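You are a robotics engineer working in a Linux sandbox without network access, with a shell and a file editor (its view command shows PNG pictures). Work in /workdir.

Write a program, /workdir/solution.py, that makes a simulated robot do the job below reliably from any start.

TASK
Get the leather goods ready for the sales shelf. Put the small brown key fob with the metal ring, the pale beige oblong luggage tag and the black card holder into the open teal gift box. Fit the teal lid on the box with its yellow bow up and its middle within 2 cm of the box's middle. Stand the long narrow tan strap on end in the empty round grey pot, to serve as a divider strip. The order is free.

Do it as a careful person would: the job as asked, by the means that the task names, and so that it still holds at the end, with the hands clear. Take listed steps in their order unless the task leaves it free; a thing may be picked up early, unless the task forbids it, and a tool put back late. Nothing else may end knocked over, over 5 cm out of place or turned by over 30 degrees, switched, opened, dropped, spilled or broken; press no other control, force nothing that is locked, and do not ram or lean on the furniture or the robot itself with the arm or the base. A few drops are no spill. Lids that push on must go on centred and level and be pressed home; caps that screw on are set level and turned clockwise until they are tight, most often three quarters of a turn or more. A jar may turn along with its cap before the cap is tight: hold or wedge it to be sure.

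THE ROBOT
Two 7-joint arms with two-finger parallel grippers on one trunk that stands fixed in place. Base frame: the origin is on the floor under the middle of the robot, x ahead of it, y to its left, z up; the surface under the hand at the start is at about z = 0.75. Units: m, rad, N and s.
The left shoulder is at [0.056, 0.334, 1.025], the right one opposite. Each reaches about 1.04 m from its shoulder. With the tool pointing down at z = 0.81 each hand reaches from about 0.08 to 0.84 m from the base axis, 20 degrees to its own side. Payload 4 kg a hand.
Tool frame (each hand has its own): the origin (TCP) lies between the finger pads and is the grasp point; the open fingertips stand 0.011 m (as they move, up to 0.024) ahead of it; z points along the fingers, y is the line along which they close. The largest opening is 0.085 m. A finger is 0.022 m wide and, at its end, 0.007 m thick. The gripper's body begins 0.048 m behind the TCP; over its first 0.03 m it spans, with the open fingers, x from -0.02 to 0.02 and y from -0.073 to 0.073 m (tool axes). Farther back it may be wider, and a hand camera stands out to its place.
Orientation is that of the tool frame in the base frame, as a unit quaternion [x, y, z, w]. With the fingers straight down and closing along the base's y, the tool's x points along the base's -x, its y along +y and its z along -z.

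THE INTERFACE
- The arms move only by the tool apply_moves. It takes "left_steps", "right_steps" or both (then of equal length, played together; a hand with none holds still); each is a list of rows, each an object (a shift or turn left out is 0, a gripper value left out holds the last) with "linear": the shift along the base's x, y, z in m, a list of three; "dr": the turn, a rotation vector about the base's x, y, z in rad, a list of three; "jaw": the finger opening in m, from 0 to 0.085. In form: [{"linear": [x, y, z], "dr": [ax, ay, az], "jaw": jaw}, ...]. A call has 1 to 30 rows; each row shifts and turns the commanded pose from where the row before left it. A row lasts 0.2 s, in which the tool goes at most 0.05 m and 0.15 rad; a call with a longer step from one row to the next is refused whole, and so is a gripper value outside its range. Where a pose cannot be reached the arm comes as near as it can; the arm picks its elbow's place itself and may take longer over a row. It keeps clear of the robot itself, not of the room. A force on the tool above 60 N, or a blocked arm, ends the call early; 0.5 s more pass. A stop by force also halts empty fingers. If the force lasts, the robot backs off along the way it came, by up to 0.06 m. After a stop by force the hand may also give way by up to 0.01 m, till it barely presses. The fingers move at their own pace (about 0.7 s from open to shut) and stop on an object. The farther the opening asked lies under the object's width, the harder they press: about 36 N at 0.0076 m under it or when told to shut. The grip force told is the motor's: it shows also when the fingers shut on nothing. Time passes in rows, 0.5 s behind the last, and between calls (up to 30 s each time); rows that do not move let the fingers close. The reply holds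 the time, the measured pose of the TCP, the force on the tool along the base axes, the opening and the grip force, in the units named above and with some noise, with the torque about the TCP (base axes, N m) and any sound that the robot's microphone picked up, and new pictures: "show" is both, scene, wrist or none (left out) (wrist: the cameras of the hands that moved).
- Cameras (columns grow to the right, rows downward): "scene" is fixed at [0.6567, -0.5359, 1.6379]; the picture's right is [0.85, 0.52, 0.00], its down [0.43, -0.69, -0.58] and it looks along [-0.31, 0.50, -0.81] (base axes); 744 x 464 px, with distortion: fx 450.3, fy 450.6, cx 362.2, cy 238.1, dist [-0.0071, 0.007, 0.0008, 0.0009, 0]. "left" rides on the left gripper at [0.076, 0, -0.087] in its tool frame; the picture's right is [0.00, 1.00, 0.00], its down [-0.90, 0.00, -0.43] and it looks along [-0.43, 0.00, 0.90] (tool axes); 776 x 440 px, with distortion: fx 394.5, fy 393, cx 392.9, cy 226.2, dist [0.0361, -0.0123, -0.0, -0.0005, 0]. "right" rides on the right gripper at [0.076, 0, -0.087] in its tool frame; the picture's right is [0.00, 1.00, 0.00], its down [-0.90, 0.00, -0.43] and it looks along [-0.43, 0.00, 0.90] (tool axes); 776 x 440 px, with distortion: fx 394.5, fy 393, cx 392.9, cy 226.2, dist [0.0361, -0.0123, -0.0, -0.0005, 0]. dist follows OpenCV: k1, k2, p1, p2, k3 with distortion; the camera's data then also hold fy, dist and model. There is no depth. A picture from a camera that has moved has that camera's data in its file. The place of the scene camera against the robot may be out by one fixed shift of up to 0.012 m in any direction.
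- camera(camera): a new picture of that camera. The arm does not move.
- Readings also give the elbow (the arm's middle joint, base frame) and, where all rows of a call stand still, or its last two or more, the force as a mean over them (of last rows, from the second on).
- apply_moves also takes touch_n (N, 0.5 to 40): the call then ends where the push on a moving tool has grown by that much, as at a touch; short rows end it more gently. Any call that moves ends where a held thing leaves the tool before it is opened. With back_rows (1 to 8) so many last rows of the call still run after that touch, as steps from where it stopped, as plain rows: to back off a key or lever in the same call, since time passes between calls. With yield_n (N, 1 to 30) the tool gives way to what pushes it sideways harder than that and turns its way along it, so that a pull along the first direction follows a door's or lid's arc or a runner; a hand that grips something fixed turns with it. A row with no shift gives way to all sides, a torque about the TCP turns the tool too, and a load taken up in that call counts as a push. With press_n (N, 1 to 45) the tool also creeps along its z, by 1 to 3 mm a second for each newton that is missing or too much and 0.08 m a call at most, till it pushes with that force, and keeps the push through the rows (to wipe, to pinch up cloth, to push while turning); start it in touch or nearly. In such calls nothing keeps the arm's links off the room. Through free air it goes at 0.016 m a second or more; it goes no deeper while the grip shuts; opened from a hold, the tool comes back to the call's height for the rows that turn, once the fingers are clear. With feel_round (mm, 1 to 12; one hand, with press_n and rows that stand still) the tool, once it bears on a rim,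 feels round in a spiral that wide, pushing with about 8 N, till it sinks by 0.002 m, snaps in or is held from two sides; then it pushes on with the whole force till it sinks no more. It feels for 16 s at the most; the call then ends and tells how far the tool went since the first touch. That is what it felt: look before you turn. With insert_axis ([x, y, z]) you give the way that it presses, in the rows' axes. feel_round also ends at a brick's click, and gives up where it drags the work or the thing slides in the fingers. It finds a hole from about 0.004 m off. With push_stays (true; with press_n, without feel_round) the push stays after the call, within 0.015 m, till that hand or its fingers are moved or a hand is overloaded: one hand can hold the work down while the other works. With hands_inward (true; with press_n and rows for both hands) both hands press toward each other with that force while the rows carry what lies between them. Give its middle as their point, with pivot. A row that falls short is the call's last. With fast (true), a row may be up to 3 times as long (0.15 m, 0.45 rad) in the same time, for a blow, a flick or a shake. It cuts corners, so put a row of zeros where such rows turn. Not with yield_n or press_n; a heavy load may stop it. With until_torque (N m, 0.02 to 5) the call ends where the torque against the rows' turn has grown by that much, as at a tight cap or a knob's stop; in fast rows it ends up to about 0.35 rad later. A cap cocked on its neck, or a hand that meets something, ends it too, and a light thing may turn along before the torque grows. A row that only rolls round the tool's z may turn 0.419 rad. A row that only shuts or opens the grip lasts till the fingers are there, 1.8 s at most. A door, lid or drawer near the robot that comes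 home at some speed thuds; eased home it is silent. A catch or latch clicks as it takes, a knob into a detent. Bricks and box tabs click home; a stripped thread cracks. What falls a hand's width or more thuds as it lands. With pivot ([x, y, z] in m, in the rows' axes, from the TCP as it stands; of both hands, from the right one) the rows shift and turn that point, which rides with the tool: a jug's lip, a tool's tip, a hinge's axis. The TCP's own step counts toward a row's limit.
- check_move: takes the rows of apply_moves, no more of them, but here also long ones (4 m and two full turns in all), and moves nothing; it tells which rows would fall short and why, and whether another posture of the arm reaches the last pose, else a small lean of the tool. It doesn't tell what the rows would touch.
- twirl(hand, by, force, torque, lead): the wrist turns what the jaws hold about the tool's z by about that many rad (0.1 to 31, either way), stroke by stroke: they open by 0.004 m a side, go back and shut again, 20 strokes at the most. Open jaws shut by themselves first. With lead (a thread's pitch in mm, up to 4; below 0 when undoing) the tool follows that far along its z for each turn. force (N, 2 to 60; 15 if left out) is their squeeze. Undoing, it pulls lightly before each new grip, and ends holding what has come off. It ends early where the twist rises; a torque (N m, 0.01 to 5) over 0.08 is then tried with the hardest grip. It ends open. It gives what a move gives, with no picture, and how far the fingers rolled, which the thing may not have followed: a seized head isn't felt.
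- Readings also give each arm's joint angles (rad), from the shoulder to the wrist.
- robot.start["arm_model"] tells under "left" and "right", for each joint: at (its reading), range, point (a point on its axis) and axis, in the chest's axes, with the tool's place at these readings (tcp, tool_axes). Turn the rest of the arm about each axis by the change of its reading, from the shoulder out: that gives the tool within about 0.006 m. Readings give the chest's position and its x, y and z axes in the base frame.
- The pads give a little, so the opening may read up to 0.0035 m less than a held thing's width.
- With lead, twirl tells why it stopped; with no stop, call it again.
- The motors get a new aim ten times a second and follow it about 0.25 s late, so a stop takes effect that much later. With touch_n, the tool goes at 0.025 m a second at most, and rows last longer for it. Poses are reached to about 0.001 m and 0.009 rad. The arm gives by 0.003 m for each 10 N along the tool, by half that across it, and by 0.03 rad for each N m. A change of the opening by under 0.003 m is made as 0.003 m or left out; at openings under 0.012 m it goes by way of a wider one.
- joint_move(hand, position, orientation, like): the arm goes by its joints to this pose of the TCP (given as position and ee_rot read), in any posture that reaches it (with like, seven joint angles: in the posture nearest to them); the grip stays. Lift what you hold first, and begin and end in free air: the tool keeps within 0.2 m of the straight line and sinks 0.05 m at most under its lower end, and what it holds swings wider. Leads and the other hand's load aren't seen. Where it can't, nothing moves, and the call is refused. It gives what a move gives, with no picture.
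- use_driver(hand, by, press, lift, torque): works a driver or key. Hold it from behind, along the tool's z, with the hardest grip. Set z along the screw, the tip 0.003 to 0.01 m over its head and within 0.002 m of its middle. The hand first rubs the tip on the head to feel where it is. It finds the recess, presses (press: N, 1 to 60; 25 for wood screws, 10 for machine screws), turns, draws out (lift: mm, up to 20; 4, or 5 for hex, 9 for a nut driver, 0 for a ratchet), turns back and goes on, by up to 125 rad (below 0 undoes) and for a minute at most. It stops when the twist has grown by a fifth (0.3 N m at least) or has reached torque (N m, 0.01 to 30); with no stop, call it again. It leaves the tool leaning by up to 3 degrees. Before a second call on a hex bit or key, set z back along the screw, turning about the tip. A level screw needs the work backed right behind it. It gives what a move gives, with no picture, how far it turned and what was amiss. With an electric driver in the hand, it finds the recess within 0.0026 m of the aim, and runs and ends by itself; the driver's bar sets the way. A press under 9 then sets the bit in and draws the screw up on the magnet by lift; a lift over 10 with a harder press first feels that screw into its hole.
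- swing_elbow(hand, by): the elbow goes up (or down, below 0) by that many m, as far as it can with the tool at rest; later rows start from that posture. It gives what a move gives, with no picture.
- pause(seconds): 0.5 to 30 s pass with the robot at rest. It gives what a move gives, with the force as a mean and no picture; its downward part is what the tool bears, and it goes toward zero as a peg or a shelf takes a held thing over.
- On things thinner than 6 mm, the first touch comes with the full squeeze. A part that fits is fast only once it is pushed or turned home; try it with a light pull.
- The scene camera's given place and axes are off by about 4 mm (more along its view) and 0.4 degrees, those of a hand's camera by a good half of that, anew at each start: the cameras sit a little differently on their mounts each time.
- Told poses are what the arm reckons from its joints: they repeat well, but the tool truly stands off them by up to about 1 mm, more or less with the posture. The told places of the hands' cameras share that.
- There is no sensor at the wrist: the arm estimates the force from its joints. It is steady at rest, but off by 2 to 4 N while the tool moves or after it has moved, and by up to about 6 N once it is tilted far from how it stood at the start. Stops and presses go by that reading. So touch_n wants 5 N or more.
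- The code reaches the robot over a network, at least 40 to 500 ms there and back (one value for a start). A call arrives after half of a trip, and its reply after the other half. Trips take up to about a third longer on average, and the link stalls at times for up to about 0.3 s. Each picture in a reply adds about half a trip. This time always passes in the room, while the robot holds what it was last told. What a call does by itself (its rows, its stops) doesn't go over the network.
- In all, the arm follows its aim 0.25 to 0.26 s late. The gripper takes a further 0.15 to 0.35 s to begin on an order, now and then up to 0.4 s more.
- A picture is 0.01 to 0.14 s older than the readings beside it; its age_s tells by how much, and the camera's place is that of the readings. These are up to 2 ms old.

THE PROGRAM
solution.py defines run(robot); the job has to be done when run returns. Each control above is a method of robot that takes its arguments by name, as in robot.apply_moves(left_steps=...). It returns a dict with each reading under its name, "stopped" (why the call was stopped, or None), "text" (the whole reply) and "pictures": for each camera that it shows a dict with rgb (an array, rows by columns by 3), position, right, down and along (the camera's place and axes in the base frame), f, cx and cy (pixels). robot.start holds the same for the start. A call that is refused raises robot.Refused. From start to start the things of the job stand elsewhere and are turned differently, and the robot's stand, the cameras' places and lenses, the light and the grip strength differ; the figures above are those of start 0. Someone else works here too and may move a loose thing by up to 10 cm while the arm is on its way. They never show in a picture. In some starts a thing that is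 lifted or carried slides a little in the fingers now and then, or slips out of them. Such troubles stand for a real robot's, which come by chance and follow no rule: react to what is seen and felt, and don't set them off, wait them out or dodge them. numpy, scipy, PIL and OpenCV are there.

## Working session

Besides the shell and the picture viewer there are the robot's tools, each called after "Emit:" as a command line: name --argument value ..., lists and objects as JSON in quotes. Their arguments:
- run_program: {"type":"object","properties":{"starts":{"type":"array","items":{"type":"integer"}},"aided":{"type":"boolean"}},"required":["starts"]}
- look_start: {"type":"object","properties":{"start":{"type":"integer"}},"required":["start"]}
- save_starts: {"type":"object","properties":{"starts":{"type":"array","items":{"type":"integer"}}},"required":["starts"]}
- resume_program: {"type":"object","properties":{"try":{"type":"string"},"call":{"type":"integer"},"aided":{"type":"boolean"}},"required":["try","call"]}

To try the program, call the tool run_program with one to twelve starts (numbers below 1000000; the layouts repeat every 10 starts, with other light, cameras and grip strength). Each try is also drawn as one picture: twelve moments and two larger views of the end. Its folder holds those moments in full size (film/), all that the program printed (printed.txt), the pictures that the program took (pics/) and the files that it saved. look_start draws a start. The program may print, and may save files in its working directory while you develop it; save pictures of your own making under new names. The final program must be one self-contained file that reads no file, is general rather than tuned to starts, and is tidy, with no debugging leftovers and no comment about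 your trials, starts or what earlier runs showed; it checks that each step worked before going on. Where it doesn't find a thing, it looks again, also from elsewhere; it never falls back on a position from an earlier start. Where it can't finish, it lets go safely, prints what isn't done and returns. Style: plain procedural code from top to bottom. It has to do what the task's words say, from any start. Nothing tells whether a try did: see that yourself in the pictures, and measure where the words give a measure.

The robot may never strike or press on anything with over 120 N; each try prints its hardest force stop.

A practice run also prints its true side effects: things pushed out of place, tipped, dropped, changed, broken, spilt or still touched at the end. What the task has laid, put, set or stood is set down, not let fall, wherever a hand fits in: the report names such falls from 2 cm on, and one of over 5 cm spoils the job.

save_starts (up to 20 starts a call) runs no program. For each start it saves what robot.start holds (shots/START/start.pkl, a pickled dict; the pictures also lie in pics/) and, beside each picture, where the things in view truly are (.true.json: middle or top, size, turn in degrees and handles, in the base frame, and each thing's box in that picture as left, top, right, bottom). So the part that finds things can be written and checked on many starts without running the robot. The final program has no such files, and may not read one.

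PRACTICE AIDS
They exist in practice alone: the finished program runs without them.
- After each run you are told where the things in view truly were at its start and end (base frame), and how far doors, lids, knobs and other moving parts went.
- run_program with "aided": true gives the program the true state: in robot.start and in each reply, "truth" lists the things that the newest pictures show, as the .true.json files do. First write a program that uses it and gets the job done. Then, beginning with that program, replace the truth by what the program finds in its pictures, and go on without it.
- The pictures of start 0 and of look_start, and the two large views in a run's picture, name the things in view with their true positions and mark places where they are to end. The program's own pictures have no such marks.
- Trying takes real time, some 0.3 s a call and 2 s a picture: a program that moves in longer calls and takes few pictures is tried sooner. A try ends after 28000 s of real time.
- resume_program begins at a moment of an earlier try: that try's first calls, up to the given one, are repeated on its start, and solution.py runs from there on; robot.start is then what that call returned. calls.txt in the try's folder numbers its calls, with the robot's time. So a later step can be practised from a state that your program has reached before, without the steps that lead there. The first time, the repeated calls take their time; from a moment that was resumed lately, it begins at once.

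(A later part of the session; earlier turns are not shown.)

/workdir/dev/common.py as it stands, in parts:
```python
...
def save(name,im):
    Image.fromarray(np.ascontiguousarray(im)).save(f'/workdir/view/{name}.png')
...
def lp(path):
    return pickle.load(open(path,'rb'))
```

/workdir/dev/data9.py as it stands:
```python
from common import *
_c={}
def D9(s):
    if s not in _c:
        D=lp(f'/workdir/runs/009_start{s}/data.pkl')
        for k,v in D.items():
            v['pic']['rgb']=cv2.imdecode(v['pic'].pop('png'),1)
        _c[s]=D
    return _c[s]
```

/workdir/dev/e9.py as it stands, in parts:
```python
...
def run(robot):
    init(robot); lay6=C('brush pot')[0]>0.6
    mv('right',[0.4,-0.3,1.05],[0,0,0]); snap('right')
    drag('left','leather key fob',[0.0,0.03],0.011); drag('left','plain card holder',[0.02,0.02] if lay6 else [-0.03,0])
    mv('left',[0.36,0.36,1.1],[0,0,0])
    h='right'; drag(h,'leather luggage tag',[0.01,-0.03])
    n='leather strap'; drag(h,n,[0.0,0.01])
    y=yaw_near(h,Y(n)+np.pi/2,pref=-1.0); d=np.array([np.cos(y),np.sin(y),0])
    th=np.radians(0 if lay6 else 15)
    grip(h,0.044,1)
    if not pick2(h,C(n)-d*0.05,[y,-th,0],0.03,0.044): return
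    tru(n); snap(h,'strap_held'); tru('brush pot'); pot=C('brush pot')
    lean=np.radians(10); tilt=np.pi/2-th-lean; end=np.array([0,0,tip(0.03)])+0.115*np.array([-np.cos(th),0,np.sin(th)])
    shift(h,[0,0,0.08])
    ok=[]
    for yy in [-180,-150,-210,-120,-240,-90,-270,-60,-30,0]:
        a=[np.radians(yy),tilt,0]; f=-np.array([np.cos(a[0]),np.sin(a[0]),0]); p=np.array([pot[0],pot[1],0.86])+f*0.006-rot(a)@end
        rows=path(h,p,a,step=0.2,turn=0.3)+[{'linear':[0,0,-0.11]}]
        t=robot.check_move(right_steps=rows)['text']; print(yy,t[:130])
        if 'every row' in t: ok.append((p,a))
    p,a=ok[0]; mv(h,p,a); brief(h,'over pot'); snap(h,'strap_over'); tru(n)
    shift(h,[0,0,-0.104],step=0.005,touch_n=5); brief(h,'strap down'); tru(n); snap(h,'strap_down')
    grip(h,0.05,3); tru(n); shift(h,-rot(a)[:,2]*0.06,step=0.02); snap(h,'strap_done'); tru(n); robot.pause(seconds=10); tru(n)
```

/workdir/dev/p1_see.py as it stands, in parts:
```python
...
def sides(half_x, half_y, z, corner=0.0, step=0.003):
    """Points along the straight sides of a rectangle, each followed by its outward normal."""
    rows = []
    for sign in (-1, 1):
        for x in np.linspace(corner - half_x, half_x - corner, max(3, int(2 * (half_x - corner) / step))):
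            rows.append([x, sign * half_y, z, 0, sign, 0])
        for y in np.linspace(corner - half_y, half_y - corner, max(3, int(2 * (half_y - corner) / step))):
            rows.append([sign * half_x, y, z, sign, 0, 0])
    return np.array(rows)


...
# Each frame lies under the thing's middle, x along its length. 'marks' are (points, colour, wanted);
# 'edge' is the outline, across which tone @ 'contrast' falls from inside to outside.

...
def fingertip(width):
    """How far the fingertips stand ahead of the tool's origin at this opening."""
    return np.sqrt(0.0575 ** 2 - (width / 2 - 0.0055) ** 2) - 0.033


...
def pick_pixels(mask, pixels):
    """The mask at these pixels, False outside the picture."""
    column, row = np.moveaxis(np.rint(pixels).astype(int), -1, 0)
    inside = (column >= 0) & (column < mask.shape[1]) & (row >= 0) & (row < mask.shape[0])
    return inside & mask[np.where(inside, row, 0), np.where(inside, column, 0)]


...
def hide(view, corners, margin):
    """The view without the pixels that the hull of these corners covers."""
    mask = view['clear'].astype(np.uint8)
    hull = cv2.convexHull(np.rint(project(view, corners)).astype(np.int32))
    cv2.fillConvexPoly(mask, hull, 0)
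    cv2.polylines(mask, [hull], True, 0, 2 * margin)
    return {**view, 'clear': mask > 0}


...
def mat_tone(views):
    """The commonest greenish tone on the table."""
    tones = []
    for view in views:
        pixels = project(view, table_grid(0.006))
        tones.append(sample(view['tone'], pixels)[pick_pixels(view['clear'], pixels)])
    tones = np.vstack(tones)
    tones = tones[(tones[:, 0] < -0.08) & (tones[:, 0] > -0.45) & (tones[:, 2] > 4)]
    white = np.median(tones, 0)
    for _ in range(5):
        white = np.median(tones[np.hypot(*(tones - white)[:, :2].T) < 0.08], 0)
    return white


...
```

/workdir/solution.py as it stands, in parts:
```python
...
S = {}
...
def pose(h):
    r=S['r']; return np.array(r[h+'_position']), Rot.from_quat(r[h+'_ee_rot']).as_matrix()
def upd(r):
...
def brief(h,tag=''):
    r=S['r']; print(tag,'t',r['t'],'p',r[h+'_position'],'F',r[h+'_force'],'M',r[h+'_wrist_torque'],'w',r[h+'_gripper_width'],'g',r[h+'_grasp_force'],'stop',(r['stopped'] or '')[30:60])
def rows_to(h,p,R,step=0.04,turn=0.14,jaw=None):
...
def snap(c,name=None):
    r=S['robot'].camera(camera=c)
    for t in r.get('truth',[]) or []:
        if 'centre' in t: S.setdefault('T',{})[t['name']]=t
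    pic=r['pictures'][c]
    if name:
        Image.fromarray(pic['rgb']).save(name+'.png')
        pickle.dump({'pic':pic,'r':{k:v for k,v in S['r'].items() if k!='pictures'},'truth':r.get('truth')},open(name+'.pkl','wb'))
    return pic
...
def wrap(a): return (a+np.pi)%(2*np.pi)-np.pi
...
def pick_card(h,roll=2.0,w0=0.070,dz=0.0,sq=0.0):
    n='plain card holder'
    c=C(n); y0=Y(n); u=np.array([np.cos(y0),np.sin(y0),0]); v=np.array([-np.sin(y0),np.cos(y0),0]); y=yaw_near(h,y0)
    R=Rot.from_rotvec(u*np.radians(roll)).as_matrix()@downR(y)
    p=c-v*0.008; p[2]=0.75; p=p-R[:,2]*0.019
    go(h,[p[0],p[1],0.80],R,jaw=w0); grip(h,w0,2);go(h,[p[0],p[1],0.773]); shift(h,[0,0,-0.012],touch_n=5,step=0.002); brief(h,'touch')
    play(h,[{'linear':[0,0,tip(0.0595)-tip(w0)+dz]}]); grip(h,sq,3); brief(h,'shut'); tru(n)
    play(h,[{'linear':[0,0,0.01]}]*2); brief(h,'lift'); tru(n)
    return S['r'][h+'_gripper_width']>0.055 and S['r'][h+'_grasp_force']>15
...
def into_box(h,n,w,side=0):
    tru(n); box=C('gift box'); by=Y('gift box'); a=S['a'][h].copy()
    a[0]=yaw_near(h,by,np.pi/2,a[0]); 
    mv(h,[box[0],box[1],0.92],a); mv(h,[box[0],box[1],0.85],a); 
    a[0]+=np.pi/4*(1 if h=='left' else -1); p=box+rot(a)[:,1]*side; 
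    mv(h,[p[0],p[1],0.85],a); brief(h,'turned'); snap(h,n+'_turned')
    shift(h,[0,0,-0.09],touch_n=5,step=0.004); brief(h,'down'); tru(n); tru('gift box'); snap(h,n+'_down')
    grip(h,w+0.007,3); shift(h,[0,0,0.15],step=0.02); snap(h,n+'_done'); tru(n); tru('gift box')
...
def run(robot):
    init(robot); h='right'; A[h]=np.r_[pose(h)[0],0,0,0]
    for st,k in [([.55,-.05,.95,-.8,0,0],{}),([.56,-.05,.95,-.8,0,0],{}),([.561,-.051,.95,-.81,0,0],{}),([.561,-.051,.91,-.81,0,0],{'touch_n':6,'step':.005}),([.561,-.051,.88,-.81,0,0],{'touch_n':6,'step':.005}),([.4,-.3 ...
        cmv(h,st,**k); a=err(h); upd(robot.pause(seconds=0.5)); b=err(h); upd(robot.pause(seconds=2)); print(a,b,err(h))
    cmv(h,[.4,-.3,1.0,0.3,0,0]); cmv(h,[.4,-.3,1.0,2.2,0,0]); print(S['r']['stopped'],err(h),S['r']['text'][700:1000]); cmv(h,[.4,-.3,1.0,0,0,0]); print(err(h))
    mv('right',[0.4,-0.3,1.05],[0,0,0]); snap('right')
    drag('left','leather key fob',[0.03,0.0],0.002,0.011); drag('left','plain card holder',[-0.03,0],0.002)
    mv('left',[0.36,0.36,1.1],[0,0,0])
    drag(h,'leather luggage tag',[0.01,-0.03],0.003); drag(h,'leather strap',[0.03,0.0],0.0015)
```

```bash
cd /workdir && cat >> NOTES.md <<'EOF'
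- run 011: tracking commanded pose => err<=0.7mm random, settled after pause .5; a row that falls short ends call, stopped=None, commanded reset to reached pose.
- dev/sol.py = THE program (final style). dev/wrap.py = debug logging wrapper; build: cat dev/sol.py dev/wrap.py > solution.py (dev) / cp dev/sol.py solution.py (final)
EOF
cd dev && cat > sol.py <<'EOF'
"""Pack the key fob, luggage tag and card holder into the gift box, fit its lid and stand the strap in the pot."""
import cv2
import numpy as np
from scipy.optimize import least_squares
from scipy.spatial.transform import Rotation

TABLE = 0.75
CLEAR = TABLE + 0.21                      # height at which a hand and its load pass over the things
AREA = (0.22, 0.88, -0.62, 0.62)          # x and y limits of the search
UP = np.array([0.0, 0.0, 1.0])
SIDE = {'left': 1, 'right': -1}
GOODS = ('card holder', 'luggage tag', 'key fob')
FLOOR = 0.004                             # thickness of the box's and the pot's bottom
LID_DEPTH = 0.026                         # how far the lid goes down over the rim

# A stance is the tool's (x, y, z, yaw, tilt, roll); at zero angles the fingers point down, the camera on the
# robot's side. These are the left hand's; the right hand's are their mirror images.
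REST = (0.36, 0.36, 1.12, 0, 0, 0)
SURVEY = ((0.36, 0.25, 1.17, 0, 0, 0), (0.47, 0.2, 1.1, 0, 0, 0), (0.46, 0.27, 1.1, np.pi, 0, 0),
          (0.45, 0.25, 0.95, np.pi, 0, 0), (0.44, 0.25, 0.95, 0, 0, 0))
LOOKOUTS = ((0.38, 0.05, 1.15, 0, 0, 0), (0.56, 0.02, 1.1, 0, 0, 0), (0.52, 0.02, 1.1, np.pi, 0, 0),
            (0.46, 0.3, 1.12, np.pi / 2, 0, 0), (0.38, 0.33, 1.15, 0, 0, 0))

# Colours as ranges of (log R/G, log B/G, log G), counted from the colour of the cutting mat.
COLOURS = {
    'brown': ((0.55, -0.60, -2.0), (0.90, -0.20, -0.1)),
    'tan': ((0.42, -0.58, -1.5), (0.68, -0.24, 0.3)),
    'beige': ((0.31, -0.40, -1.2), (0.48, -0.15, 0.6)),
    'yellow': ((0.22, -1.30, -1.3), (0.52, -0.40, 0.7)),
    'black': ((0.12, -0.15, -3.0), (0.36, 0.10, -0.7)),
    'grey': ((0.13, -0.13, -1.5), (0.31, 0.05, 0.8)),
    'white': ((0.05, -0.10, -0.3), (0.31, 0.10, 0.8)),
    'teal': ((-3.0, -0.10, -2.2), (-0.11, 0.18, 0.4)),
    'slate': ((-0.25, -0.03, -3.5), (0.17, 0.28, -0.6)),
    'mat': ((-0.10, -0.08, -0.8), (0.13, 0.08, 0.7)),
}


# ---------------------------------------------------------------- geometry

def turn(vector):
    return Rotation.from_rotvec(vector).as_matrix()


def pose_of(position, axes=np.eye(3)):
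    pose = np.eye(4)
    pose[:3, :3], pose[:3, 3] = axes, position
    return pose


def flat_pose(position, yaw):
    return pose_of(position, turn(UP * yaw))


def carry(pose, points):
    return np.asarray(points) @ pose[:3, :3].T + pose[:3, 3]


def yaw_of(pose):
    return np.arctan2(pose[1, 0], pose[0, 0])


def heading(yaw):
    return np.array([np.cos(yaw), np.sin(yaw), 0.0])


def nearest(angle, period, wanted):
    """The angle plus the whole number of periods that brings it nearest to the wanted one."""
    return angle + np.round((wanted - angle) / period) * period


def lattice(xs, ys, zs):
    return np.stack(np.meshgrid(xs, ys, zs, indexing='ij'), -1).reshape(-1, 3).astype(float)


def patch(half_x, half_y, z, nx, ny):
    return lattice(np.linspace(-half_x, half_x, nx), np.linspace(-half_y, half_y, ny), [z])


def sides(half_x, half_y, z, corner=0.0, step=0.003):
    """Points along the straight sides of a rectangle, each followed by its outward normal."""
    rows = []
    for sign in (-1, 1):
        for x in np.linspace(corner - half_x, half_x - corner, max(3, int(2 * (half_x - corner) / step))):
            rows.append([x, sign * half_y, z, 0, sign, 0])
        for y in np.linspace(corner - half_y, half_y - corner, max(3, int(2 * (half_y - corner) / step))):
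            rows.append([sign * half_x, y, z, sign, 0, 0])
    return np.array(rows)


def circle(radius, z, count):
    normals = np.array([heading(angle) for angle in np.arange(count) * 2 * np.pi / count])
    return np.hstack([normals * radius + UP * z, normals])


# ---------------------------------------------------------------- the things
# A thing's frame lies on its underside, with x along its length.
#   half, height, body: the room that it takes up      period: the turn after which it looks the same
#   colour, core, z: its main colour, the half width of the area so coloured and the height of that area
#   marks: (points, colour, whether the points have that colour)
#   edge: its outline, across which tone @ contrast falls by more than step on the way out

def leather_piece(half_x, half_y, corner, colour):
    return {
        'half': (half_x, half_y), 'height': 0.003, 'period': np.pi, 'colour': colour, 'core': half_y, 'z': 0.003,
        'body': sides(half_x, half_y, 0.003, corner / 2, 0.01)[:, :3],
        'marks': [(patch(half_x - 0.005, half_y - 0.004, 0.003, 8, 4), colour, True),
                  (sides(half_x + 0.005, half_y + 0.005, 0.003, 0.005, 0.009)[:, :3], colour, False)],
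        'edge': sides(half_x, half_y, 0.003, corner, 0.002), 'contrast': (1, -1, 0), 'step': 0.2}


def key_fob():
    """Found by its leather part; the ring may lie beyond either end."""
    return {**leather_piece(0.025, 0.011, 0.006, 'brown'), 'half': (0.047, 0.0135), 'height': 0.007,
            'body': np.vstack([patch(0.036, 0.0135, 0.003, 5, 2), patch(0.047, 0.005, 0.003, 2, 2)])}


def card_holder():
    """Found by its black pocket; the thin grey flap stands out on the +y side."""
    edge = sides(0.0503, 0.0293, 0, 0.005, 0.002)
    edge[:, 2] = 0.0044 + edge[:, 1] * 0.062
    ring = sides(0.056, 0.035, 0.003, 0.005, 0.01)
    return {
        'half': (0.051, 0.04), 'height': 0.007, 'period': 2 * np.pi, 'colour': 'black', 'core': 0.029, 'z': 0.004,
        'body': np.vstack([lattice([-0.0505, 0.0505], [-0.028, 0, 0.035], [0.003]),
                           lattice([-0.041, 0, 0.041], [-0.0295, 0.044], [0.003])]),
        'marks': [(patch(0.045, 0.021, 0.004, 8, 5) - [0, 0.003, 0], 'black', True),
                  (ring[ring[:, 4] < 1, :3], 'black', False),
                  (patch(0.04, 0.002, 0.001, 8, 2) + [0, 0.036, 0], 'grey', True)],
        'edge': edge[(edge[:, 4] < 1) | (abs(edge[:, 0]) > 0.04)], 'contrast': (0, 0, -1), 'step': 0.2,
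        'notch': patch(0.004, 0.002, 0.003, 3, 3) + [0, 0.0255, 0]}


def box_lid():
    """The ribbon runs along y. Where a side faces the camera, the outline is at the foot of its skirt."""
    plain = [-0.063, -0.05, -0.035, 0.035, 0.05, 0.063]
    edge = sides(0.0694, 0.0694, 0.027, 0.008)
    return {
        'half': (0.0695, 0.0695), 'height': 0.052, 'period': np.pi, 'colour': 'teal', 'core': 0.069, 'z': 0.029,
        'body': lattice([-0.0695, 0.0695], [-0.0695, 0.0695], [0, 0.028]),
        'marks': [(lattice(plain, plain, [0.029]), 'teal', True),
                  (lattice([-0.004, 0.004], [-0.063, -0.054, -0.045, 0.045, 0.054, 0.063], [0.029]), 'yellow', True),
                  (sides(0.09, 0.09, 0.012, 0.01, 0.02)[:, :3], 'teal', False)],
        'edge': edge[abs(edge[:, 0]) > 0.013], 'contrast': (-1, 0, 0), 'step': 0.08, 'skirt': 0.027}


def gift_box():
    """Found by its grey inside, which ends at the thin teal rim."""
    return {
        'half': (0.0655, 0.0655), 'height': 0.097, 'period': np.pi / 2, 'colour': 'grey', 'core': 0.064, 'z': 0.097,
        'marks': [(sides(0.058, 0.058, 0.097, 0, 0.012)[:, :3], 'grey', True),
                  (patch(0.04, 0.04, 0.097, 4, 4), 'mat', False),
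                  (sides(0.07, 0.07, 0.097, 0, 0.012)[:, :3], 'grey', False)],
        'edge': sides(0.0641, 0.0641, 0.097, 0.003), 'contrast': (1, 0, 0), 'step': 0.06}


def round_pot():
    """Found by its dark mouth."""
    return {
        'half': (0.0, 0.0), 'radius': 0.032, 'height': 0.085, 'period': 0.1, 'colour': 'slate', 'core': 0.03, 'z': 0.085,
        'marks': [(np.vstack([circle(0.025, 0.085, 20), circle(0.012, 0.085, 8)])[:, :3], 'slate', True),
                  (circle(0.038, 0.085, 24)[:, :3], 'slate', False)],
        'edge': circle(0.031, 0.085, 60), 'contrast': (0, 0, -1), 'step': 0.2}


THINGS = {
    'card holder': card_holder(),
    'luggage tag': leather_piece(0.05, 0.03, 0.008, 'beige'),
    'key fob': key_fob(),
    'strap': leather_piece(0.065, 0.015, 0.007, 'tan'),
    'lid': box_lid(),
    'box': gift_box(),
    'pot': round_pot(),
}

# How each is taken: its width in the fingers, the opening before, the height of the fingertips on it, the tool's
# skew and roll against it, and the choices of (shift along the thing, tilt), best first.
UPRIGHT = ((0, 0), (0, 0.2), (0, -0.2))
GRIPS = {
    'card holder': {'width': 0.0592, 'open': 0.07, 'z': 0, 'skew': 0, 'roll': -0.035, 'choices': UPRIGHT},
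    'luggage tag': {'width': 0.0595, 'open': 0.072, 'z': 0, 'skew': 0, 'roll': 0, 'choices': UPRIGHT},
    'key fob': {'width': 0.0224, 'open': 0.036, 'z': 0, 'skew': 0, 'roll': 0, 'choices': UPRIGHT},
    'strap': {'width': 0.0295, 'open': 0.044, 'z': 0, 'skew': 0, 'roll': 0, 'choices': ((-0.05, -0.26), (-0.05, -0.1))},
    'lid': {'width': 0.018, 'open': 0.04, 'z': 0.029, 'skew': 0.15, 'roll': 0, 'choices': ((0, 0),)},
}


# ---------------------------------------------------------------- the hand

def fingertip(width):
    """How far the fingertips stand ahead of the tool's origin at this opening."""
    return np.sqrt(0.0575 ** 2 - (width / 2 - 0.0055) ** 2) - 0.033


def finger_blocks(width):
    """Both fingers as tapered blocks in the tool frame; each end of a block is (x0, x1, y0, y1, z)."""
    tip, pad, knuckle = fingertip(width), width / 2, 0.063 + width * 0.07
    finger = [((-0.011, 0.011, pad, pad + 0.007, tip), (-0.011, 0.011, pad, pad + 0.015, tip - 0.035)),
              ((-0.014, 0.014, pad, pad + 0.015, tip - 0.033), (-0.014, 0.014, pad, pad + 0.031, tip - 0.047)),
              ((-0.014, 0.014, pad, pad + 0.031, tip - 0.047), (-0.014, 0.014, 0.03, knuckle, -0.07)),
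              ((-0.02, 0.02, pad + 0.006, pad + 0.018, tip - 0.04), (-0.02, 0.02, 0.008, 0.025, -0.078)),
              ((-0.014, 0.014, 0.03, knuckle, -0.07), (-0.014, 0.014, 0.03, knuckle, -0.09))]
    return finger + [[(x0, x1, -y1, -y0, z) for x0, x1, y0, y1, z in block] for block in finger]


def hand_points(width):
    """Points that fill the fingers, the palm, the camera and the wrist."""
    body = [((-0.0375, 0.0375, -0.0375, 0.0375, -0.075), (-0.046, 0.046, -0.046, 0.046, -0.135)),
            ((-0.065, 0.096, -0.021, 0.021, -0.082), (-0.065, 0.096, -0.021, 0.021, -0.12)),
            ((-0.046, 0.08, -0.046, 0.046, -0.135), (-0.046, 0.08, -0.046, 0.046, -0.17))]
    points = []
    for front, back in np.array(finger_blocks(width) + body):
        for x0, x1, y0, y1, z in np.linspace(front, back, 2 + int(abs(front[4] - back[4]) / 0.012)):
            points.append(lattice(np.linspace(x0, x1, 2 + int((x1 - x0) / 0.016)),
                                  np.linspace(y0, y1, 2 + int((y1 - y0) / 0.016)), [z]))
    return np.vstack(points)


def stance_pose(stance):
    return pose_of(stance[:3], turn(UP * stance[3]) @ turn([0, np.pi + stance[4], 0]) @ turn([stance[5], 0, 0]))


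def wrist_yaw(hand, yaw):
    """The same yaw, within the full turn that this wrist has."""
    return nearest(yaw, 2 * np.pi, SIDE[hand] * 1.65)


def stance_of(hand, pose):
    return np.r_[pose[:3, 3], wrist_yaw(hand, np.arctan2(-pose[1, 0], -pose[0, 0])),
                 np.arcsin(pose[2, 0]), np.arctan2(-pose[2, 1], -pose[2, 2])]


def at_height(stance, z):
    return np.r_[stance[:2], z, stance[3:]]


def shifted(stance, shift):
    return np.r_[stance[:3] + shift, stance[3:]]


def mirrored(hand, stance):
    return np.array(stance, float) * [1, SIDE[hand], 1, SIDE[hand], 1, 1]


# ---------------------------------------------------------------- pictures

def project(view, points):
    local = (np.asarray(points) - view['eye']) @ view['axes']
    depth = np.maximum(local[..., 2], 0.01)
    x, y = np.clip(local[..., 0] / depth, -1.8, 1.8), np.clip(local[..., 1] / depth, -1.8, 1.8)
    k1, k2, p1, p2, k3 = view['dist']
    r2 = np.minimum(x * x + y * y, 2)
    gain = 1 + r2 * (k1 + r2 * (k2 + r2 * k3))
    return np.stack([view['cx'] + view['f'] * (x * gain + 2 * p1 * x * y + p2 * (r2 + 2 * x * x)),
                     view['cy'] + view['fy'] * (y * gain + p1 * (r2 + 2 * y * y) + 2 * p2 * x * y)], -1)


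def sample(image, pixels):
    pixels = pixels.astype(np.float32)
    return cv2.remap(image, pixels[..., 0], pixels[..., 1], cv2.INTER_LINEAR)


def mask_at(mask, pixels):
    """The mask at these pixels, False outside the picture."""
    column, row = np.moveaxis(np.rint(pixels).astype(int), -1, 0)
    inside = (column >= 0) & (column < mask.shape[1]) & (row >= 0) & (row < mask.shape[0])
    return inside & mask[np.where(inside, row, 0), np.where(inside, column, 0)]


def level_grid(step, z=TABLE, area=AREA):
    x, y = np.meshgrid(np.arange(area[0], area[1], step), np.arange(area[2], area[3], step))
    return np.stack([x, y, np.full(x.shape, z)], -1)


def hide(view, corners, margin):
    """The view without the pixels that the hull of these corners covers."""
    mask = view['clear'].astype(np.uint8)
    hull = cv2.convexHull(np.rint(project(view, corners)).astype(np.int32))
    cv2.fillConvexPoly(mask, hull, 0)
    cv2.polylines(mask, [hull], True, 0, 2 * margin)
    return {**view, 'clear': mask > 0}


def remount(view, mount):
    """The view after a small shift and turn of the camera on its mount."""
    return {**view, 'eye': view['eye'] + view['axes'] @ mount[:3], 'axes': view['axes'] @ turn(mount[3:])}


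def make_view(picture, tool, width, mount, mat):
    """A picture as tones counted from the mat's, with its camera and the pixels that the fingers leave clear."""
    red, green, blue = cv2.split(np.log(cv2.GaussianBlur(picture['rgb'].astype(np.float32), (0, 0), 0.7) + 4))
    view = remount({
        'eye': np.array(picture['position'], float),
        'axes': np.array([picture['right'], picture['down'], picture['along']], float).T,
        'f': picture['f'], 'fy': picture.get('fy', picture['f']), 'cx': picture['cx'], 'cy': picture['cy'],
        'dist': picture.get('dist', [0.0] * 5), 'tool': tool,
        'tone': np.dstack([red - green, blue - green, green]) - np.float32(mat),
        'clear': np.pad(np.ones(np.array(green.shape) - 2, bool), 1)}, mount)
    for block in finger_blocks(width):
        view = hide(view, carry(tool, np.vstack([lattice(end[:2], end[2:4], end[4:]) for end in block])), 6)
    return view


def coloured(view, colour):
    return (cv2.inRange(view['tone'], *COLOURS[colour]) > 0) & view['clear']


def bare_table(view):
    bare = (coloured(view, 'mat') | coloured(view, 'white')).astype(np.uint8)
    return cv2.morphologyEx(bare, cv2.MORPH_CLOSE, np.ones((11, 11), np.uint8)) > 0


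def mat_tone(views):
    """The commonest greenish tone on the table."""
    tones = []
    for view in views:
        pixels = project(view, level_grid(0.006))
        tones.append(sample(view['tone'], pixels)[mask_at(view['clear'], pixels)])
    tones = np.vstack(tones)
    tones = tones[(tones[:, 0] < -0.08) & (tones[:, 0] > -0.45) & (tones[:, 2] > 4)]
    mat = np.median(tones, 0)
    for _ in range(5):
        mat = np.median(tones[np.hypot(*(tones - mat)[:, :2].T) < 0.08], 0)
    return mat


def texture_matches(first, second, half=13, reach=14):
    """Pairs of places, in pixels, at which two maps of the table show the same texture."""
    mask = np.pad((first[1] & second[1])[30:-30, 30:-30], 30)
    corners = cv2.goodFeaturesToTrack(np.clip(first[0], -0.1, 0.1), 150, 0.05, 15, mask=mask, blockSize=9)
    pairs, wide = [], half + reach
    for x, y in [] if corners is None else corners[:, 0].astype(int):
        score = cv2.matchTemplate(second[0][y - wide:y + wide + 1, x - wide:x + wide + 1],
                                  first[0][y - half:y + half + 1, x - half:x + half + 1], cv2.TM_CCOEFF_NORMED)
        _, best, _, (i, j) = cv2.minMaxLoc(score)
        if best > 0.85 and 0 < i < 2 * reach and 0 < j < 2 * reach:
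            before, after = score[[j, j - 1], [i - 1, i]], score[[j, j + 1], [i + 1, i]]
            fine = (after - before) / (2 * np.maximum(2 * best - before - after, 1e-6))
            pairs.append([[x, y], fine + [x + i - reach, y + j - reach]])
    return np.array(pairs)


def find_mount(views):
    """The shift and turn of the camera on its mount with which its views of the table agree best."""
    grid, maps, matches = level_grid(0.001), [], []
    for view in views:
        pixels = project(view, grid)
        light = sample(np.ascontiguousarray(view['tone'][..., 2]), pixels)
        maps.append((cv2.GaussianBlur(light, (0, 0), 1) - cv2.GaussianBlur(light, (0, 0), 4),
                     cv2.erode(mask_at(view['clear'], pixels).astype(np.uint8), np.ones((41, 41), np.uint8))))
    for i in range(len(views)):
        for j in range(i):
            pairs = texture_matches(maps[i], maps[j])
            if len(pairs) > 3:
                places = grid[0, 0] + np.pad(pairs * 0.001, ((0, 0), (0, 0), (0, 1)))
                matches.append([(views[k], (places[:, n] - views[k]['eye']) @ views[k]['axes'])
                                for n, k in enumerate((i, j))])

    def on_table(view, rays, mount):
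        view = remount(view, mount)
        rays = rays @ view['axes'].T
        return (view['eye'] + rays * (TABLE - view['eye'][2]) / rays[:, 2:])[:, :2].ravel()

    def misfit(mount):
        gaps = [(on_table(*first, mount) - on_table(*second, mount)) / 0.0005 for first, second in matches]
        return np.concatenate(gaps + [mount / 0.004])

    mount = np.zeros(6)
    for scale in (4, 1):
        mount = least_squares(misfit, mount, loss='cauchy', f_scale=scale, x_scale=0.001).x
    return mount


# ---------------------------------------------------------------- finding a thing in a picture

LYING = np.array([0.02, 0.02, 1e-5, 1e-5, 1e-5, 0.3])
HELD = np.array([0.01, 0.003, 0.003, 0.03, 0.1, 0.03])


def colour_agreement(view, thing, poses):
    """For each pose: how well the colours agree with the thing's marks, and which share of it is in view."""
    agreement, seen = [], []
    for points, colour, wanted in thing['marks']:
        pixels = project(view, points @ poses[:, :3, :3].transpose(0, 2, 1) + poses[:, None, :3, 3])
        clear = mask_at(view['clear'], pixels)
        right = clear & (mask_at(coloured(view, colour), pixels) == wanted)
        agreement.append((right.sum(1) + 1) / (clear.sum(1) + 1))
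        seen.append(clear.mean(1))
    return np.prod(agreement, 0), seen[0]


def likely_poses(view, thing, base, area):
    """The few poses in the area at which the colours suggest the thing, lying flat at the height base."""
    step = thing['core'] / 10 + 0.002
    grid = level_grid(step, base + thing['z'], area)
    pixels, size = project(view, grid), (int(thing['core'] * 1.6 / step) | 1,) * 2
    shown = cv2.blur(mask_at(coloured(view, thing['colour']), pixels).astype(np.float32), size)
    clear = cv2.blur(mask_at(view['clear'], pixels).astype(np.float32), size)
    spots = grid[(shown > 0.45 * clear) & (clear > 0.1)] - UP * thing['z']
    if not len(spots):
        return []
    yaws = np.arange(0, thing['period'], 0.11)
    poses = np.tile([flat_pose(np.zeros(3), yaw) for yaw in yaws], (len(spots), 1, 1))
    poses[:, :3, 3] = np.repeat(spots, len(yaws), 0)
    agreement, seen = np.hstack([colour_agreement(view, thing, poses[i:i + 5000]) for i in range(0, len(poses), 5000)])
    score, found = agreement * np.minimum(1, seen / 0.6), []
    while len(found) < 4 and score.max() > 0.2:
        found.append(poses[score.argmax()])
        near = np.linalg.norm(poses[:, :3, 3] - found[-1][:3, 3], axis=1) < 0.02
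        score[near & (poses[:, :3, 0] @ found[-1][:3, 0] > 0)] = 0
    return found


def find_edges(view, thing, pose, reach):
    """Search across the thing's outline for the picture's edges. For each point of the outline this gives the point,
    the edge's pixel, the direction of the search, the pixels to a millimetre, and whether it is visible and found."""
    edge, normal = thing['edge'][:, :3].copy(), thing['edge'][:, 3:] @ pose[:3, :3].T
    edge[np.sum((view['eye'] - carry(pose, edge)) * normal, 1) > 0, 2] -= thing.get('skirt', 0)
    points = carry(pose, edge)
    pixels = project(view, points)
    along = project(view, points + np.cross(pose[:3, 2], normal) * 0.001) - pixels
    across = along[:, ::-1] * [1, -1] / np.maximum(np.linalg.norm(along, axis=1, keepdims=True), 1e-9)
    per_mm = np.sum((project(view, points + normal * 0.001) - pixels) * across, 1)
    across *= np.sign(per_mm)[:, None]
    span = int(2 * max(2, reach * 1000 * np.median(abs(per_mm)))) + 4
    line = pixels[:, None] + np.arange(-span, span + 1)[:, None] / 2 * across[:, None]
    clear, profile = mask_at(view['clear'], line), sample(view['tone'] @ np.float32(thing['contrast']), line)
    fall = (profile[:, :-6] - profile[:, 6:]) * (clear[:, :-6] & clear[:, 6:])
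    peak = fall[:, 1:-1].argmax(1) + 1
    before, top, after = (fall[np.arange(len(edge)), peak + k] for k in (-1, 0, 1))
    fine = np.clip((after - before) / (2 * np.maximum(2 * top - before - after, 1e-6)), -1, 1)
    visible = clear[:, span - 4:span + 5].all(1)
    target = pixels + ((peak + 3 - span + fine) / 2)[:, None] * across
    return edge, target, across, abs(per_mm), visible, visible & (top > thing['step'])


def fit_thing(view, name, pose, freedom=LYING, reaches=(0.007, 0.004, 0.002)):
    """Pull the thing's outline onto the picture's edges; freedom is how far the pose may give along and about its
    axes. Returns the pose, how well outline and colours agree (0 to 1) and the share of the outline in view."""
    thing, start, change = THINGS[name], pose, np.zeros(6)
    for reach in reaches:
        edge, target, across, per_mm, visible, found = find_edges(view, thing, pose, reach)
        if found.sum() < 10:
            return pose, 0.0, visible.mean()

        def misfit(change):
            pixels = project(view, carry(start @ pose_of(change[:3], turn(change[3:])), edge))
            return np.r_[np.sum((pixels - target) * across, 1)[found], change / freedom]

        scale = max(0.7, reach * 250 * np.median(per_mm))
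        change = least_squares(misfit, change, loss='cauchy', f_scale=scale, x_scale=freedom).x
        pose = start @ pose_of(change[:3], turn(change[3:]))
    quality = np.sum(abs(misfit(change)[:-6]) < np.maximum(1, 0.9 * per_mm[found])) / visible.sum()
    quality *= colour_agreement(view, thing, pose[None])[0][0]
    if 'notch' in thing:
        notch, pocket = sample(view['tone'], project(view, carry(pose, [thing['notch'], thing['notch'] * [1, -1, 1]])))
        hidden = not mask_at(view['clear'], project(view, carry(pose, thing['notch']))).any()
        quality *= 1 if hidden or np.median(notch[:, 2]) > np.median(pocket[:, 2]) + 0.12 else 0.3
    return pose, quality, visible.mean()


def best_sighting(view, name, area=AREA, base=TABLE, least_visible=0.7):
    """The thing's best pose in this view and a score for it, or (None, 0)."""
    best = None, 0.0
    for pose in likely_poses(view, THINGS[name], base, area):
        pose, quality, visible = fit_thing(view, name, pose)
        if quality > 0.45 and visible > least_visible and quality * visible > best[1]:
            best = pose, quality * visible
    return best


def around(pose, reach):
    return pose[0, 3] - reach, pose[0, 3] + reach, pose[1, 3] - reach, pose[1, 3] + reach


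# ---------------------------------------------------------------- moving and looking

def tool_pose(job, hand):
    reading = job['reading']
    return pose_of(reading[hand + '_position'], Rotation.from_quat(reading[hand + '_ee_rot']).as_matrix())


def opening(job, hand):
    return job['reading'][hand + '_gripper_width']


def holds(job, hand, name):
    return job['reading'][hand + '_grasp_force'] > 8 and abs(opening(job, hand) - GRIPS[name]['width']) < 0.004


def rows_between(start, end, step=0.04, swing=0.14):
    change = end - start
    count = int(max(np.linalg.norm(change[:3]) / step, abs(change[3:]).sum() / swing)) + 1
    axes = [stance_pose(stance)[:3, :3] for stance in np.linspace(start, end, count + 1)]
    return [{'linear': (change[:3] / count).tolist(), 'dr': Rotation.from_matrix(b @ a.T).as_rotvec().tolist()}
            for a, b in zip(axes, axes[1:])]


def arrived(job, hand, stance):
    """Whether the hand is at the stance; the commanded stance is kept in step either way."""
    gap = np.linalg.inv(stance_pose(stance)) @ tool_pose(job, hand)
    there = (not job['reading']['stopped'] and np.linalg.norm(gap[:3, 3]) < 0.005
             and Rotation.from_matrix(gap[:3, :3]).magnitude() < 0.03)
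    job['aim'][hand] = stance if there else stance_of(hand, tool_pose(job, hand))
    return there


def move(job, hand, stance, jaw=None, step=0.04, touch=None):
    """Go straight to the stance; with touch, stop at a push of so many newtons. True if the hand got there."""
    start, rows = job['aim'][hand], rows_between(job['aim'][hand], stance, step)
    if jaw is not None:
        rows[0]['jaw'] = jaw
    for i in range(0, len(rows), 30):
        job['reading'] = job['robot'].apply_moves(**{hand + '_steps': rows[i:i + 30]}, **({'touch_n': touch} if touch else {}))
        if not arrived(job, hand, start + (stance - start) * min(1, (i + 30) / len(rows))):
            if 'force on the tool changed' in (job['reading']['stopped'] or '') and np.allclose(start[3:], stance[3:]):
                way = (stance - start)[:3] / np.linalg.norm((stance - start)[:3])
                job['aim'][hand] = shifted(start, way * ((job['aim'][hand] - start)[:3] @ way))
            return False
    return True


def move_both(job, stance):
    """Bring the left hand to the stance and the right hand to its mirror image, with open fingers."""
    rows = {hand: rows_between(job['aim'][hand], mirrored(hand, stance)) for hand in SIDE}
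    count = max(len(own) for own in rows.values())
    for own in rows.values():
        own += [{'linear': [0, 0, 0]}] * (count - len(own))
        own[0]['jaw'] = 0.085
    for i in range(0, count, 30):
        job['reading'] = job['robot'].apply_moves(**{hand + '_steps': rows[hand][i:i + 30] for hand in SIDE})
    for hand in SIDE:
        arrived(job, hand, mirrored(hand, stance))


def set_jaw(job, hand, width):
    job['reading'] = job['robot'].apply_moves(**{hand + '_steps': [{'jaw': width}] + [{'linear': [0, 0, 0]}] * 2})


def rise(job, hand, z=CLEAR):
    """Go straight up to the height, on from wherever a stop ends the move."""
    for _ in range(3):
        if job['aim'][hand][2] < z - 0.002:
            move(job, hand, at_height(job['aim'][hand], z), step=0.025)


def travel(job, hand, stance, jaw=None):
    """Go over everything to a stance in free air, with the other hand out of the way."""
    other = 'left' if hand == 'right' else 'right'
    if np.linalg.norm(job['aim'][other][:2] - mirrored(other, REST)[:2]) > 0.02:
        rise(job, other)
        move(job, other, mirrored(other, REST))
    rise(job, hand)
    return move(job, hand, stance, jaw)


def in_reach(job, hand, stances):
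    rows, start = [], job['aim'][hand]
    for stance in stances:
        rows, start = rows + rows_between(start, stance, 0.12, 0.42), stance
    return 'every row is in reach' in job['robot'].check_move(**{hand + '_steps': rows[:30]})['text']


def snapshot(job, hand):
    job['reading'] = job['robot'].pause(seconds=0.5)
    return job['robot'].camera(camera=hand)['pictures'][hand], tool_pose(job, hand), opening(job, hand)


def look(job, hand):
    return make_view(*snapshot(job, hand), job['mount'][hand], job['mat'][hand])


def survey(job):
    """Look over the table with both hands, calibrate their cameras on it and note where the things are."""
    shots = {hand: [] for hand in SIDE}
    for stance in SURVEY:
        move_both(job, stance)
        for hand in SIDE:
            shots[hand].append(snapshot(job, hand))
    move_both(job, REST)
    for hand in SIDE:
        views = [make_view(*shot, np.zeros(6), np.zeros(3)) for shot in shots[hand]]
        job['mat'][hand], job['mount'][hand] = mat_tone(views), find_mount(views)
        job['survey'] += [make_view(*shot, job['mount'][hand], job['mat'][hand]) for shot in shots[hand][:3]]
    for view in job['survey']:
        view['bare'] = bare_table(view)
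    for name in THINGS:
        pose, _ = max((best_sighting(view, name) for view in job['survey']), key=lambda sighting: sighting[1])
        if pose is not None:
            job['where'][name] = pose


def notice(job, view, name, least_visible=0.7):
    """Note where the view shows the thing, if it does: near its last place if that is known, else anywhere."""
    area = around(job['where'][name], 0.14) if name in job['where'] else AREA
    pose, _ = best_sighting(view, name, area, least_visible=least_visible)
    if pose is not None:
        job['where'][name] = pose
    return pose is not None


def search(job, name, hands=tuple(SIDE)):
    """Look for the thing from one place after another, starting on the side where it was last."""
    last = job['where'].pop(name, np.eye(4))
    for hand in sorted(hands, key=lambda hand: -SIDE[hand] * last[1, 3]):
        for stance in LOOKOUTS:
            travel(job, hand, mirrored(hand, stance), 0.085)
            if notice(job, look(job, hand), name):
                return True
    return False


def look_over(job, hand, name, yaw):
    """Look at the thing from above, and at the tall things round it. True if it was seen."""
    travel(job, hand, np.r_[job['where'][name][:2, 3], CLEAR + 0.03, yaw, 0, 0], 0.085)
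    view = look(job, hand)
    for other in ('box', 'lid', 'pot'):
        if other != name and other in job['where'] and not ('lid' in job['done'] and other != 'pot'):
            notice(job, view, other)
    return notice(job, view, name)


# ---------------------------------------------------------------- planning

def room(job, points, skip):
    """The least distance from the points, and all above them, to the known things other than skip."""
    least = 0.03
    for name, pose in job['where'].items():
        if name not in skip:
            thing, local = THINGS[name], (points - pose[:3, 3]) @ pose[:3, :3]
            beside = np.hypot(*np.maximum(abs(local[:, :2]) - thing['half'], 0).T) - thing.get('radius', 0)
            least = min(least, np.maximum(beside, local[:, 2] - thing['height']).min())
    return least


def unseen_share(job, points):
    """The share of the points through which no picture of the survey saw the bare table."""
    return 1 - np.any([mask_at(view['bare'], project(view, points)) for view in job['survey']], 0).mean()


def risk(job, points):
    """A cost for bringing the raised parts of the hand where unknown things may stand."""
    raised = points[(points[:, 2] > TABLE + 0.04) & (points[:, 2] < TABLE + 0.16)]
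    return unseen_share(job, raised) if len(raised) else 0.0


def touching(spot, angles, width):
    """The stance in which the fingertips, so far open, just touch a level surface with their middle at the spot."""
    axes = stance_pose(np.r_[0, 0, 0, angles])[:3, :3]
    tips = patch(0.011, width / 2 + 0.005, fingertip(width), 2, 2) @ axes.T
    return np.r_[spot[:2] - tips.mean(0)[:2], spot[2] - tips[:, 2].min(), angles]


def grasps(job, hand, name, pose):
    """All ways to take the thing at this pose, best first, as (cost, room round the hand, stance)."""
    grip, found = GRIPS[name], []
    points = hand_points(grip['open'])
    for flip in (0, np.pi):
        yaw = wrist_yaw(hand, yaw_of(pose) + grip['skew'] + flip)
        for rank, (along, tilt) in enumerate(grip['choices']):
            spot = pose[:3, 3] + heading(yaw) * along + UP * grip['z']
            stance = touching(spot, [yaw, tilt, grip['roll'] * np.cos(flip)], grip['open'])
            placed = carry(stance_pose(stance), points)
            free = room(job, placed, [name])
            cost = max(0, 1 - free / 0.015) + 0.5 * (rank > 0) + 2 * risk(job, placed) + 0.05 * abs(yaw - SIDE[hand] * 0.5)
            found.append((cost, free, stance))
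    return sorted(found, key=lambda grasp: grasp[0])


def choose_grasp(job, hand, name):
    for _, free, stance in grasps(job, hand, name, job['where'][name]):
        failed = any(np.linalg.norm(stance - other) < 0.02 for other in job['blocked'])
        if free > 0.005 and not failed and in_reach(job, hand, [at_height(stance, CLEAR), stance]):
            return stance
    return None


def slides(job, hand, name):
    """Ways to slide a flat piece to where the hand has room, best first, as (cost, stance, shift)."""
    pose, thing, fist, found = job['where'][name], THINGS[name], hand_points(0), []
    outline = sides(*np.add(thing['half'], 0.012), 0, 0, 0.01)[:, :3]
    start_room = room(job, carry(pose, thing['body']), [name])
    for distance in (0.02, 0.035, 0.05, 0.07, 0.09):
        for way in np.arange(16) * np.pi / 8:
            shift = heading(way) * distance
            swept = np.vstack([carry(pose, thing['body']) + shift * share for share in (0.25, 0.5, 0.75, 1)])
            if room(job, swept, [name]) < min(start_room, 0.008) - 0.001:
                continue
            after = pose_of(shift) @ pose
            free = max(grasp[1] for grasp in grasps(job, hand, name, after) if -0.5 < SIDE[hand] * grasp[2][3] < 4.4)
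            if free < 0.012:
                continue
            fresh = carry(after, outline)
            fresh = fresh[(abs(carry(np.linalg.inv(pose), fresh)[:, :2]) > np.add(thing['half'], 0.004)).any(1)]
            cost = 5 * distance - 20 * min(free, 0.022) + 3 * unseen_share(job, fresh)
            for yaw in SIDE[hand] * np.arange(-0.4, 3.6, 0.4):
                for tilt in (0, 0.3, -0.3):
                    stance = touching(pose[:3, 3] + UP * thing['z'], [yaw, tilt, 0], 0)
                    placed = carry(stance_pose(stance), fist)
                    free = room(job, np.vstack([placed, placed + shift / 2, placed + shift]), [name])
                    if free > 0.005:
                        found.append((cost - 20 * min(free, 0.015) + abs(tilt) / 3 + abs(yaw) / 50, stance, shift))
        if len(found) > 60:
            break
    return sorted(found, key=lambda slide: slide[0])


def box_entry(job, hand, name, held):
    """The stance in which the fingers and the piece stand on the box's floor, along its diagonal."""
    box, width = job['where']['box'], GRIPS[name]['width'] + 0.007
    whole = hand_points(width)
    points = np.vstack([whole[whole[:, 2] > fingertip(width) - 0.095], carry(held, THINGS[name]['body'])])
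    diagonal = nearest(yaw_of(box) + np.pi / 4, np.pi / 2, SIDE[hand] * 0.5)
    found = []
    for yaw in diagonal + np.arange(-0.12, 0.13, 0.02):
        inside = points @ stance_pose(np.r_[0, 0, 0, yaw, 0, 0])[:3, :3].T @ box[:3, :3]
        low, high = inside.min(0), inside.max(0)
        position = carry(box, [-(low[0] + high[0]) / 2, -(low[1] + high[1]) / 2, FLOOR - low[2]])
        found.append(((high - low)[:2].max(), np.r_[position, yaw, 0, 0]))
    return min(found, key=lambda entry: entry[0])[1]


def pot_entries(job, hand, held):
    """Stances in which the held strap stands in the pot, leaning a little away from the hand; best first."""
    pot, lean, points, found = job['where']['pot'], 0.17, hand_points(0.06), []
    foot, head = sorted(carry(held, [[-0.065, 0, 0.0015], [0.065, 0, 0.0015]]), key=lambda end: end[0])
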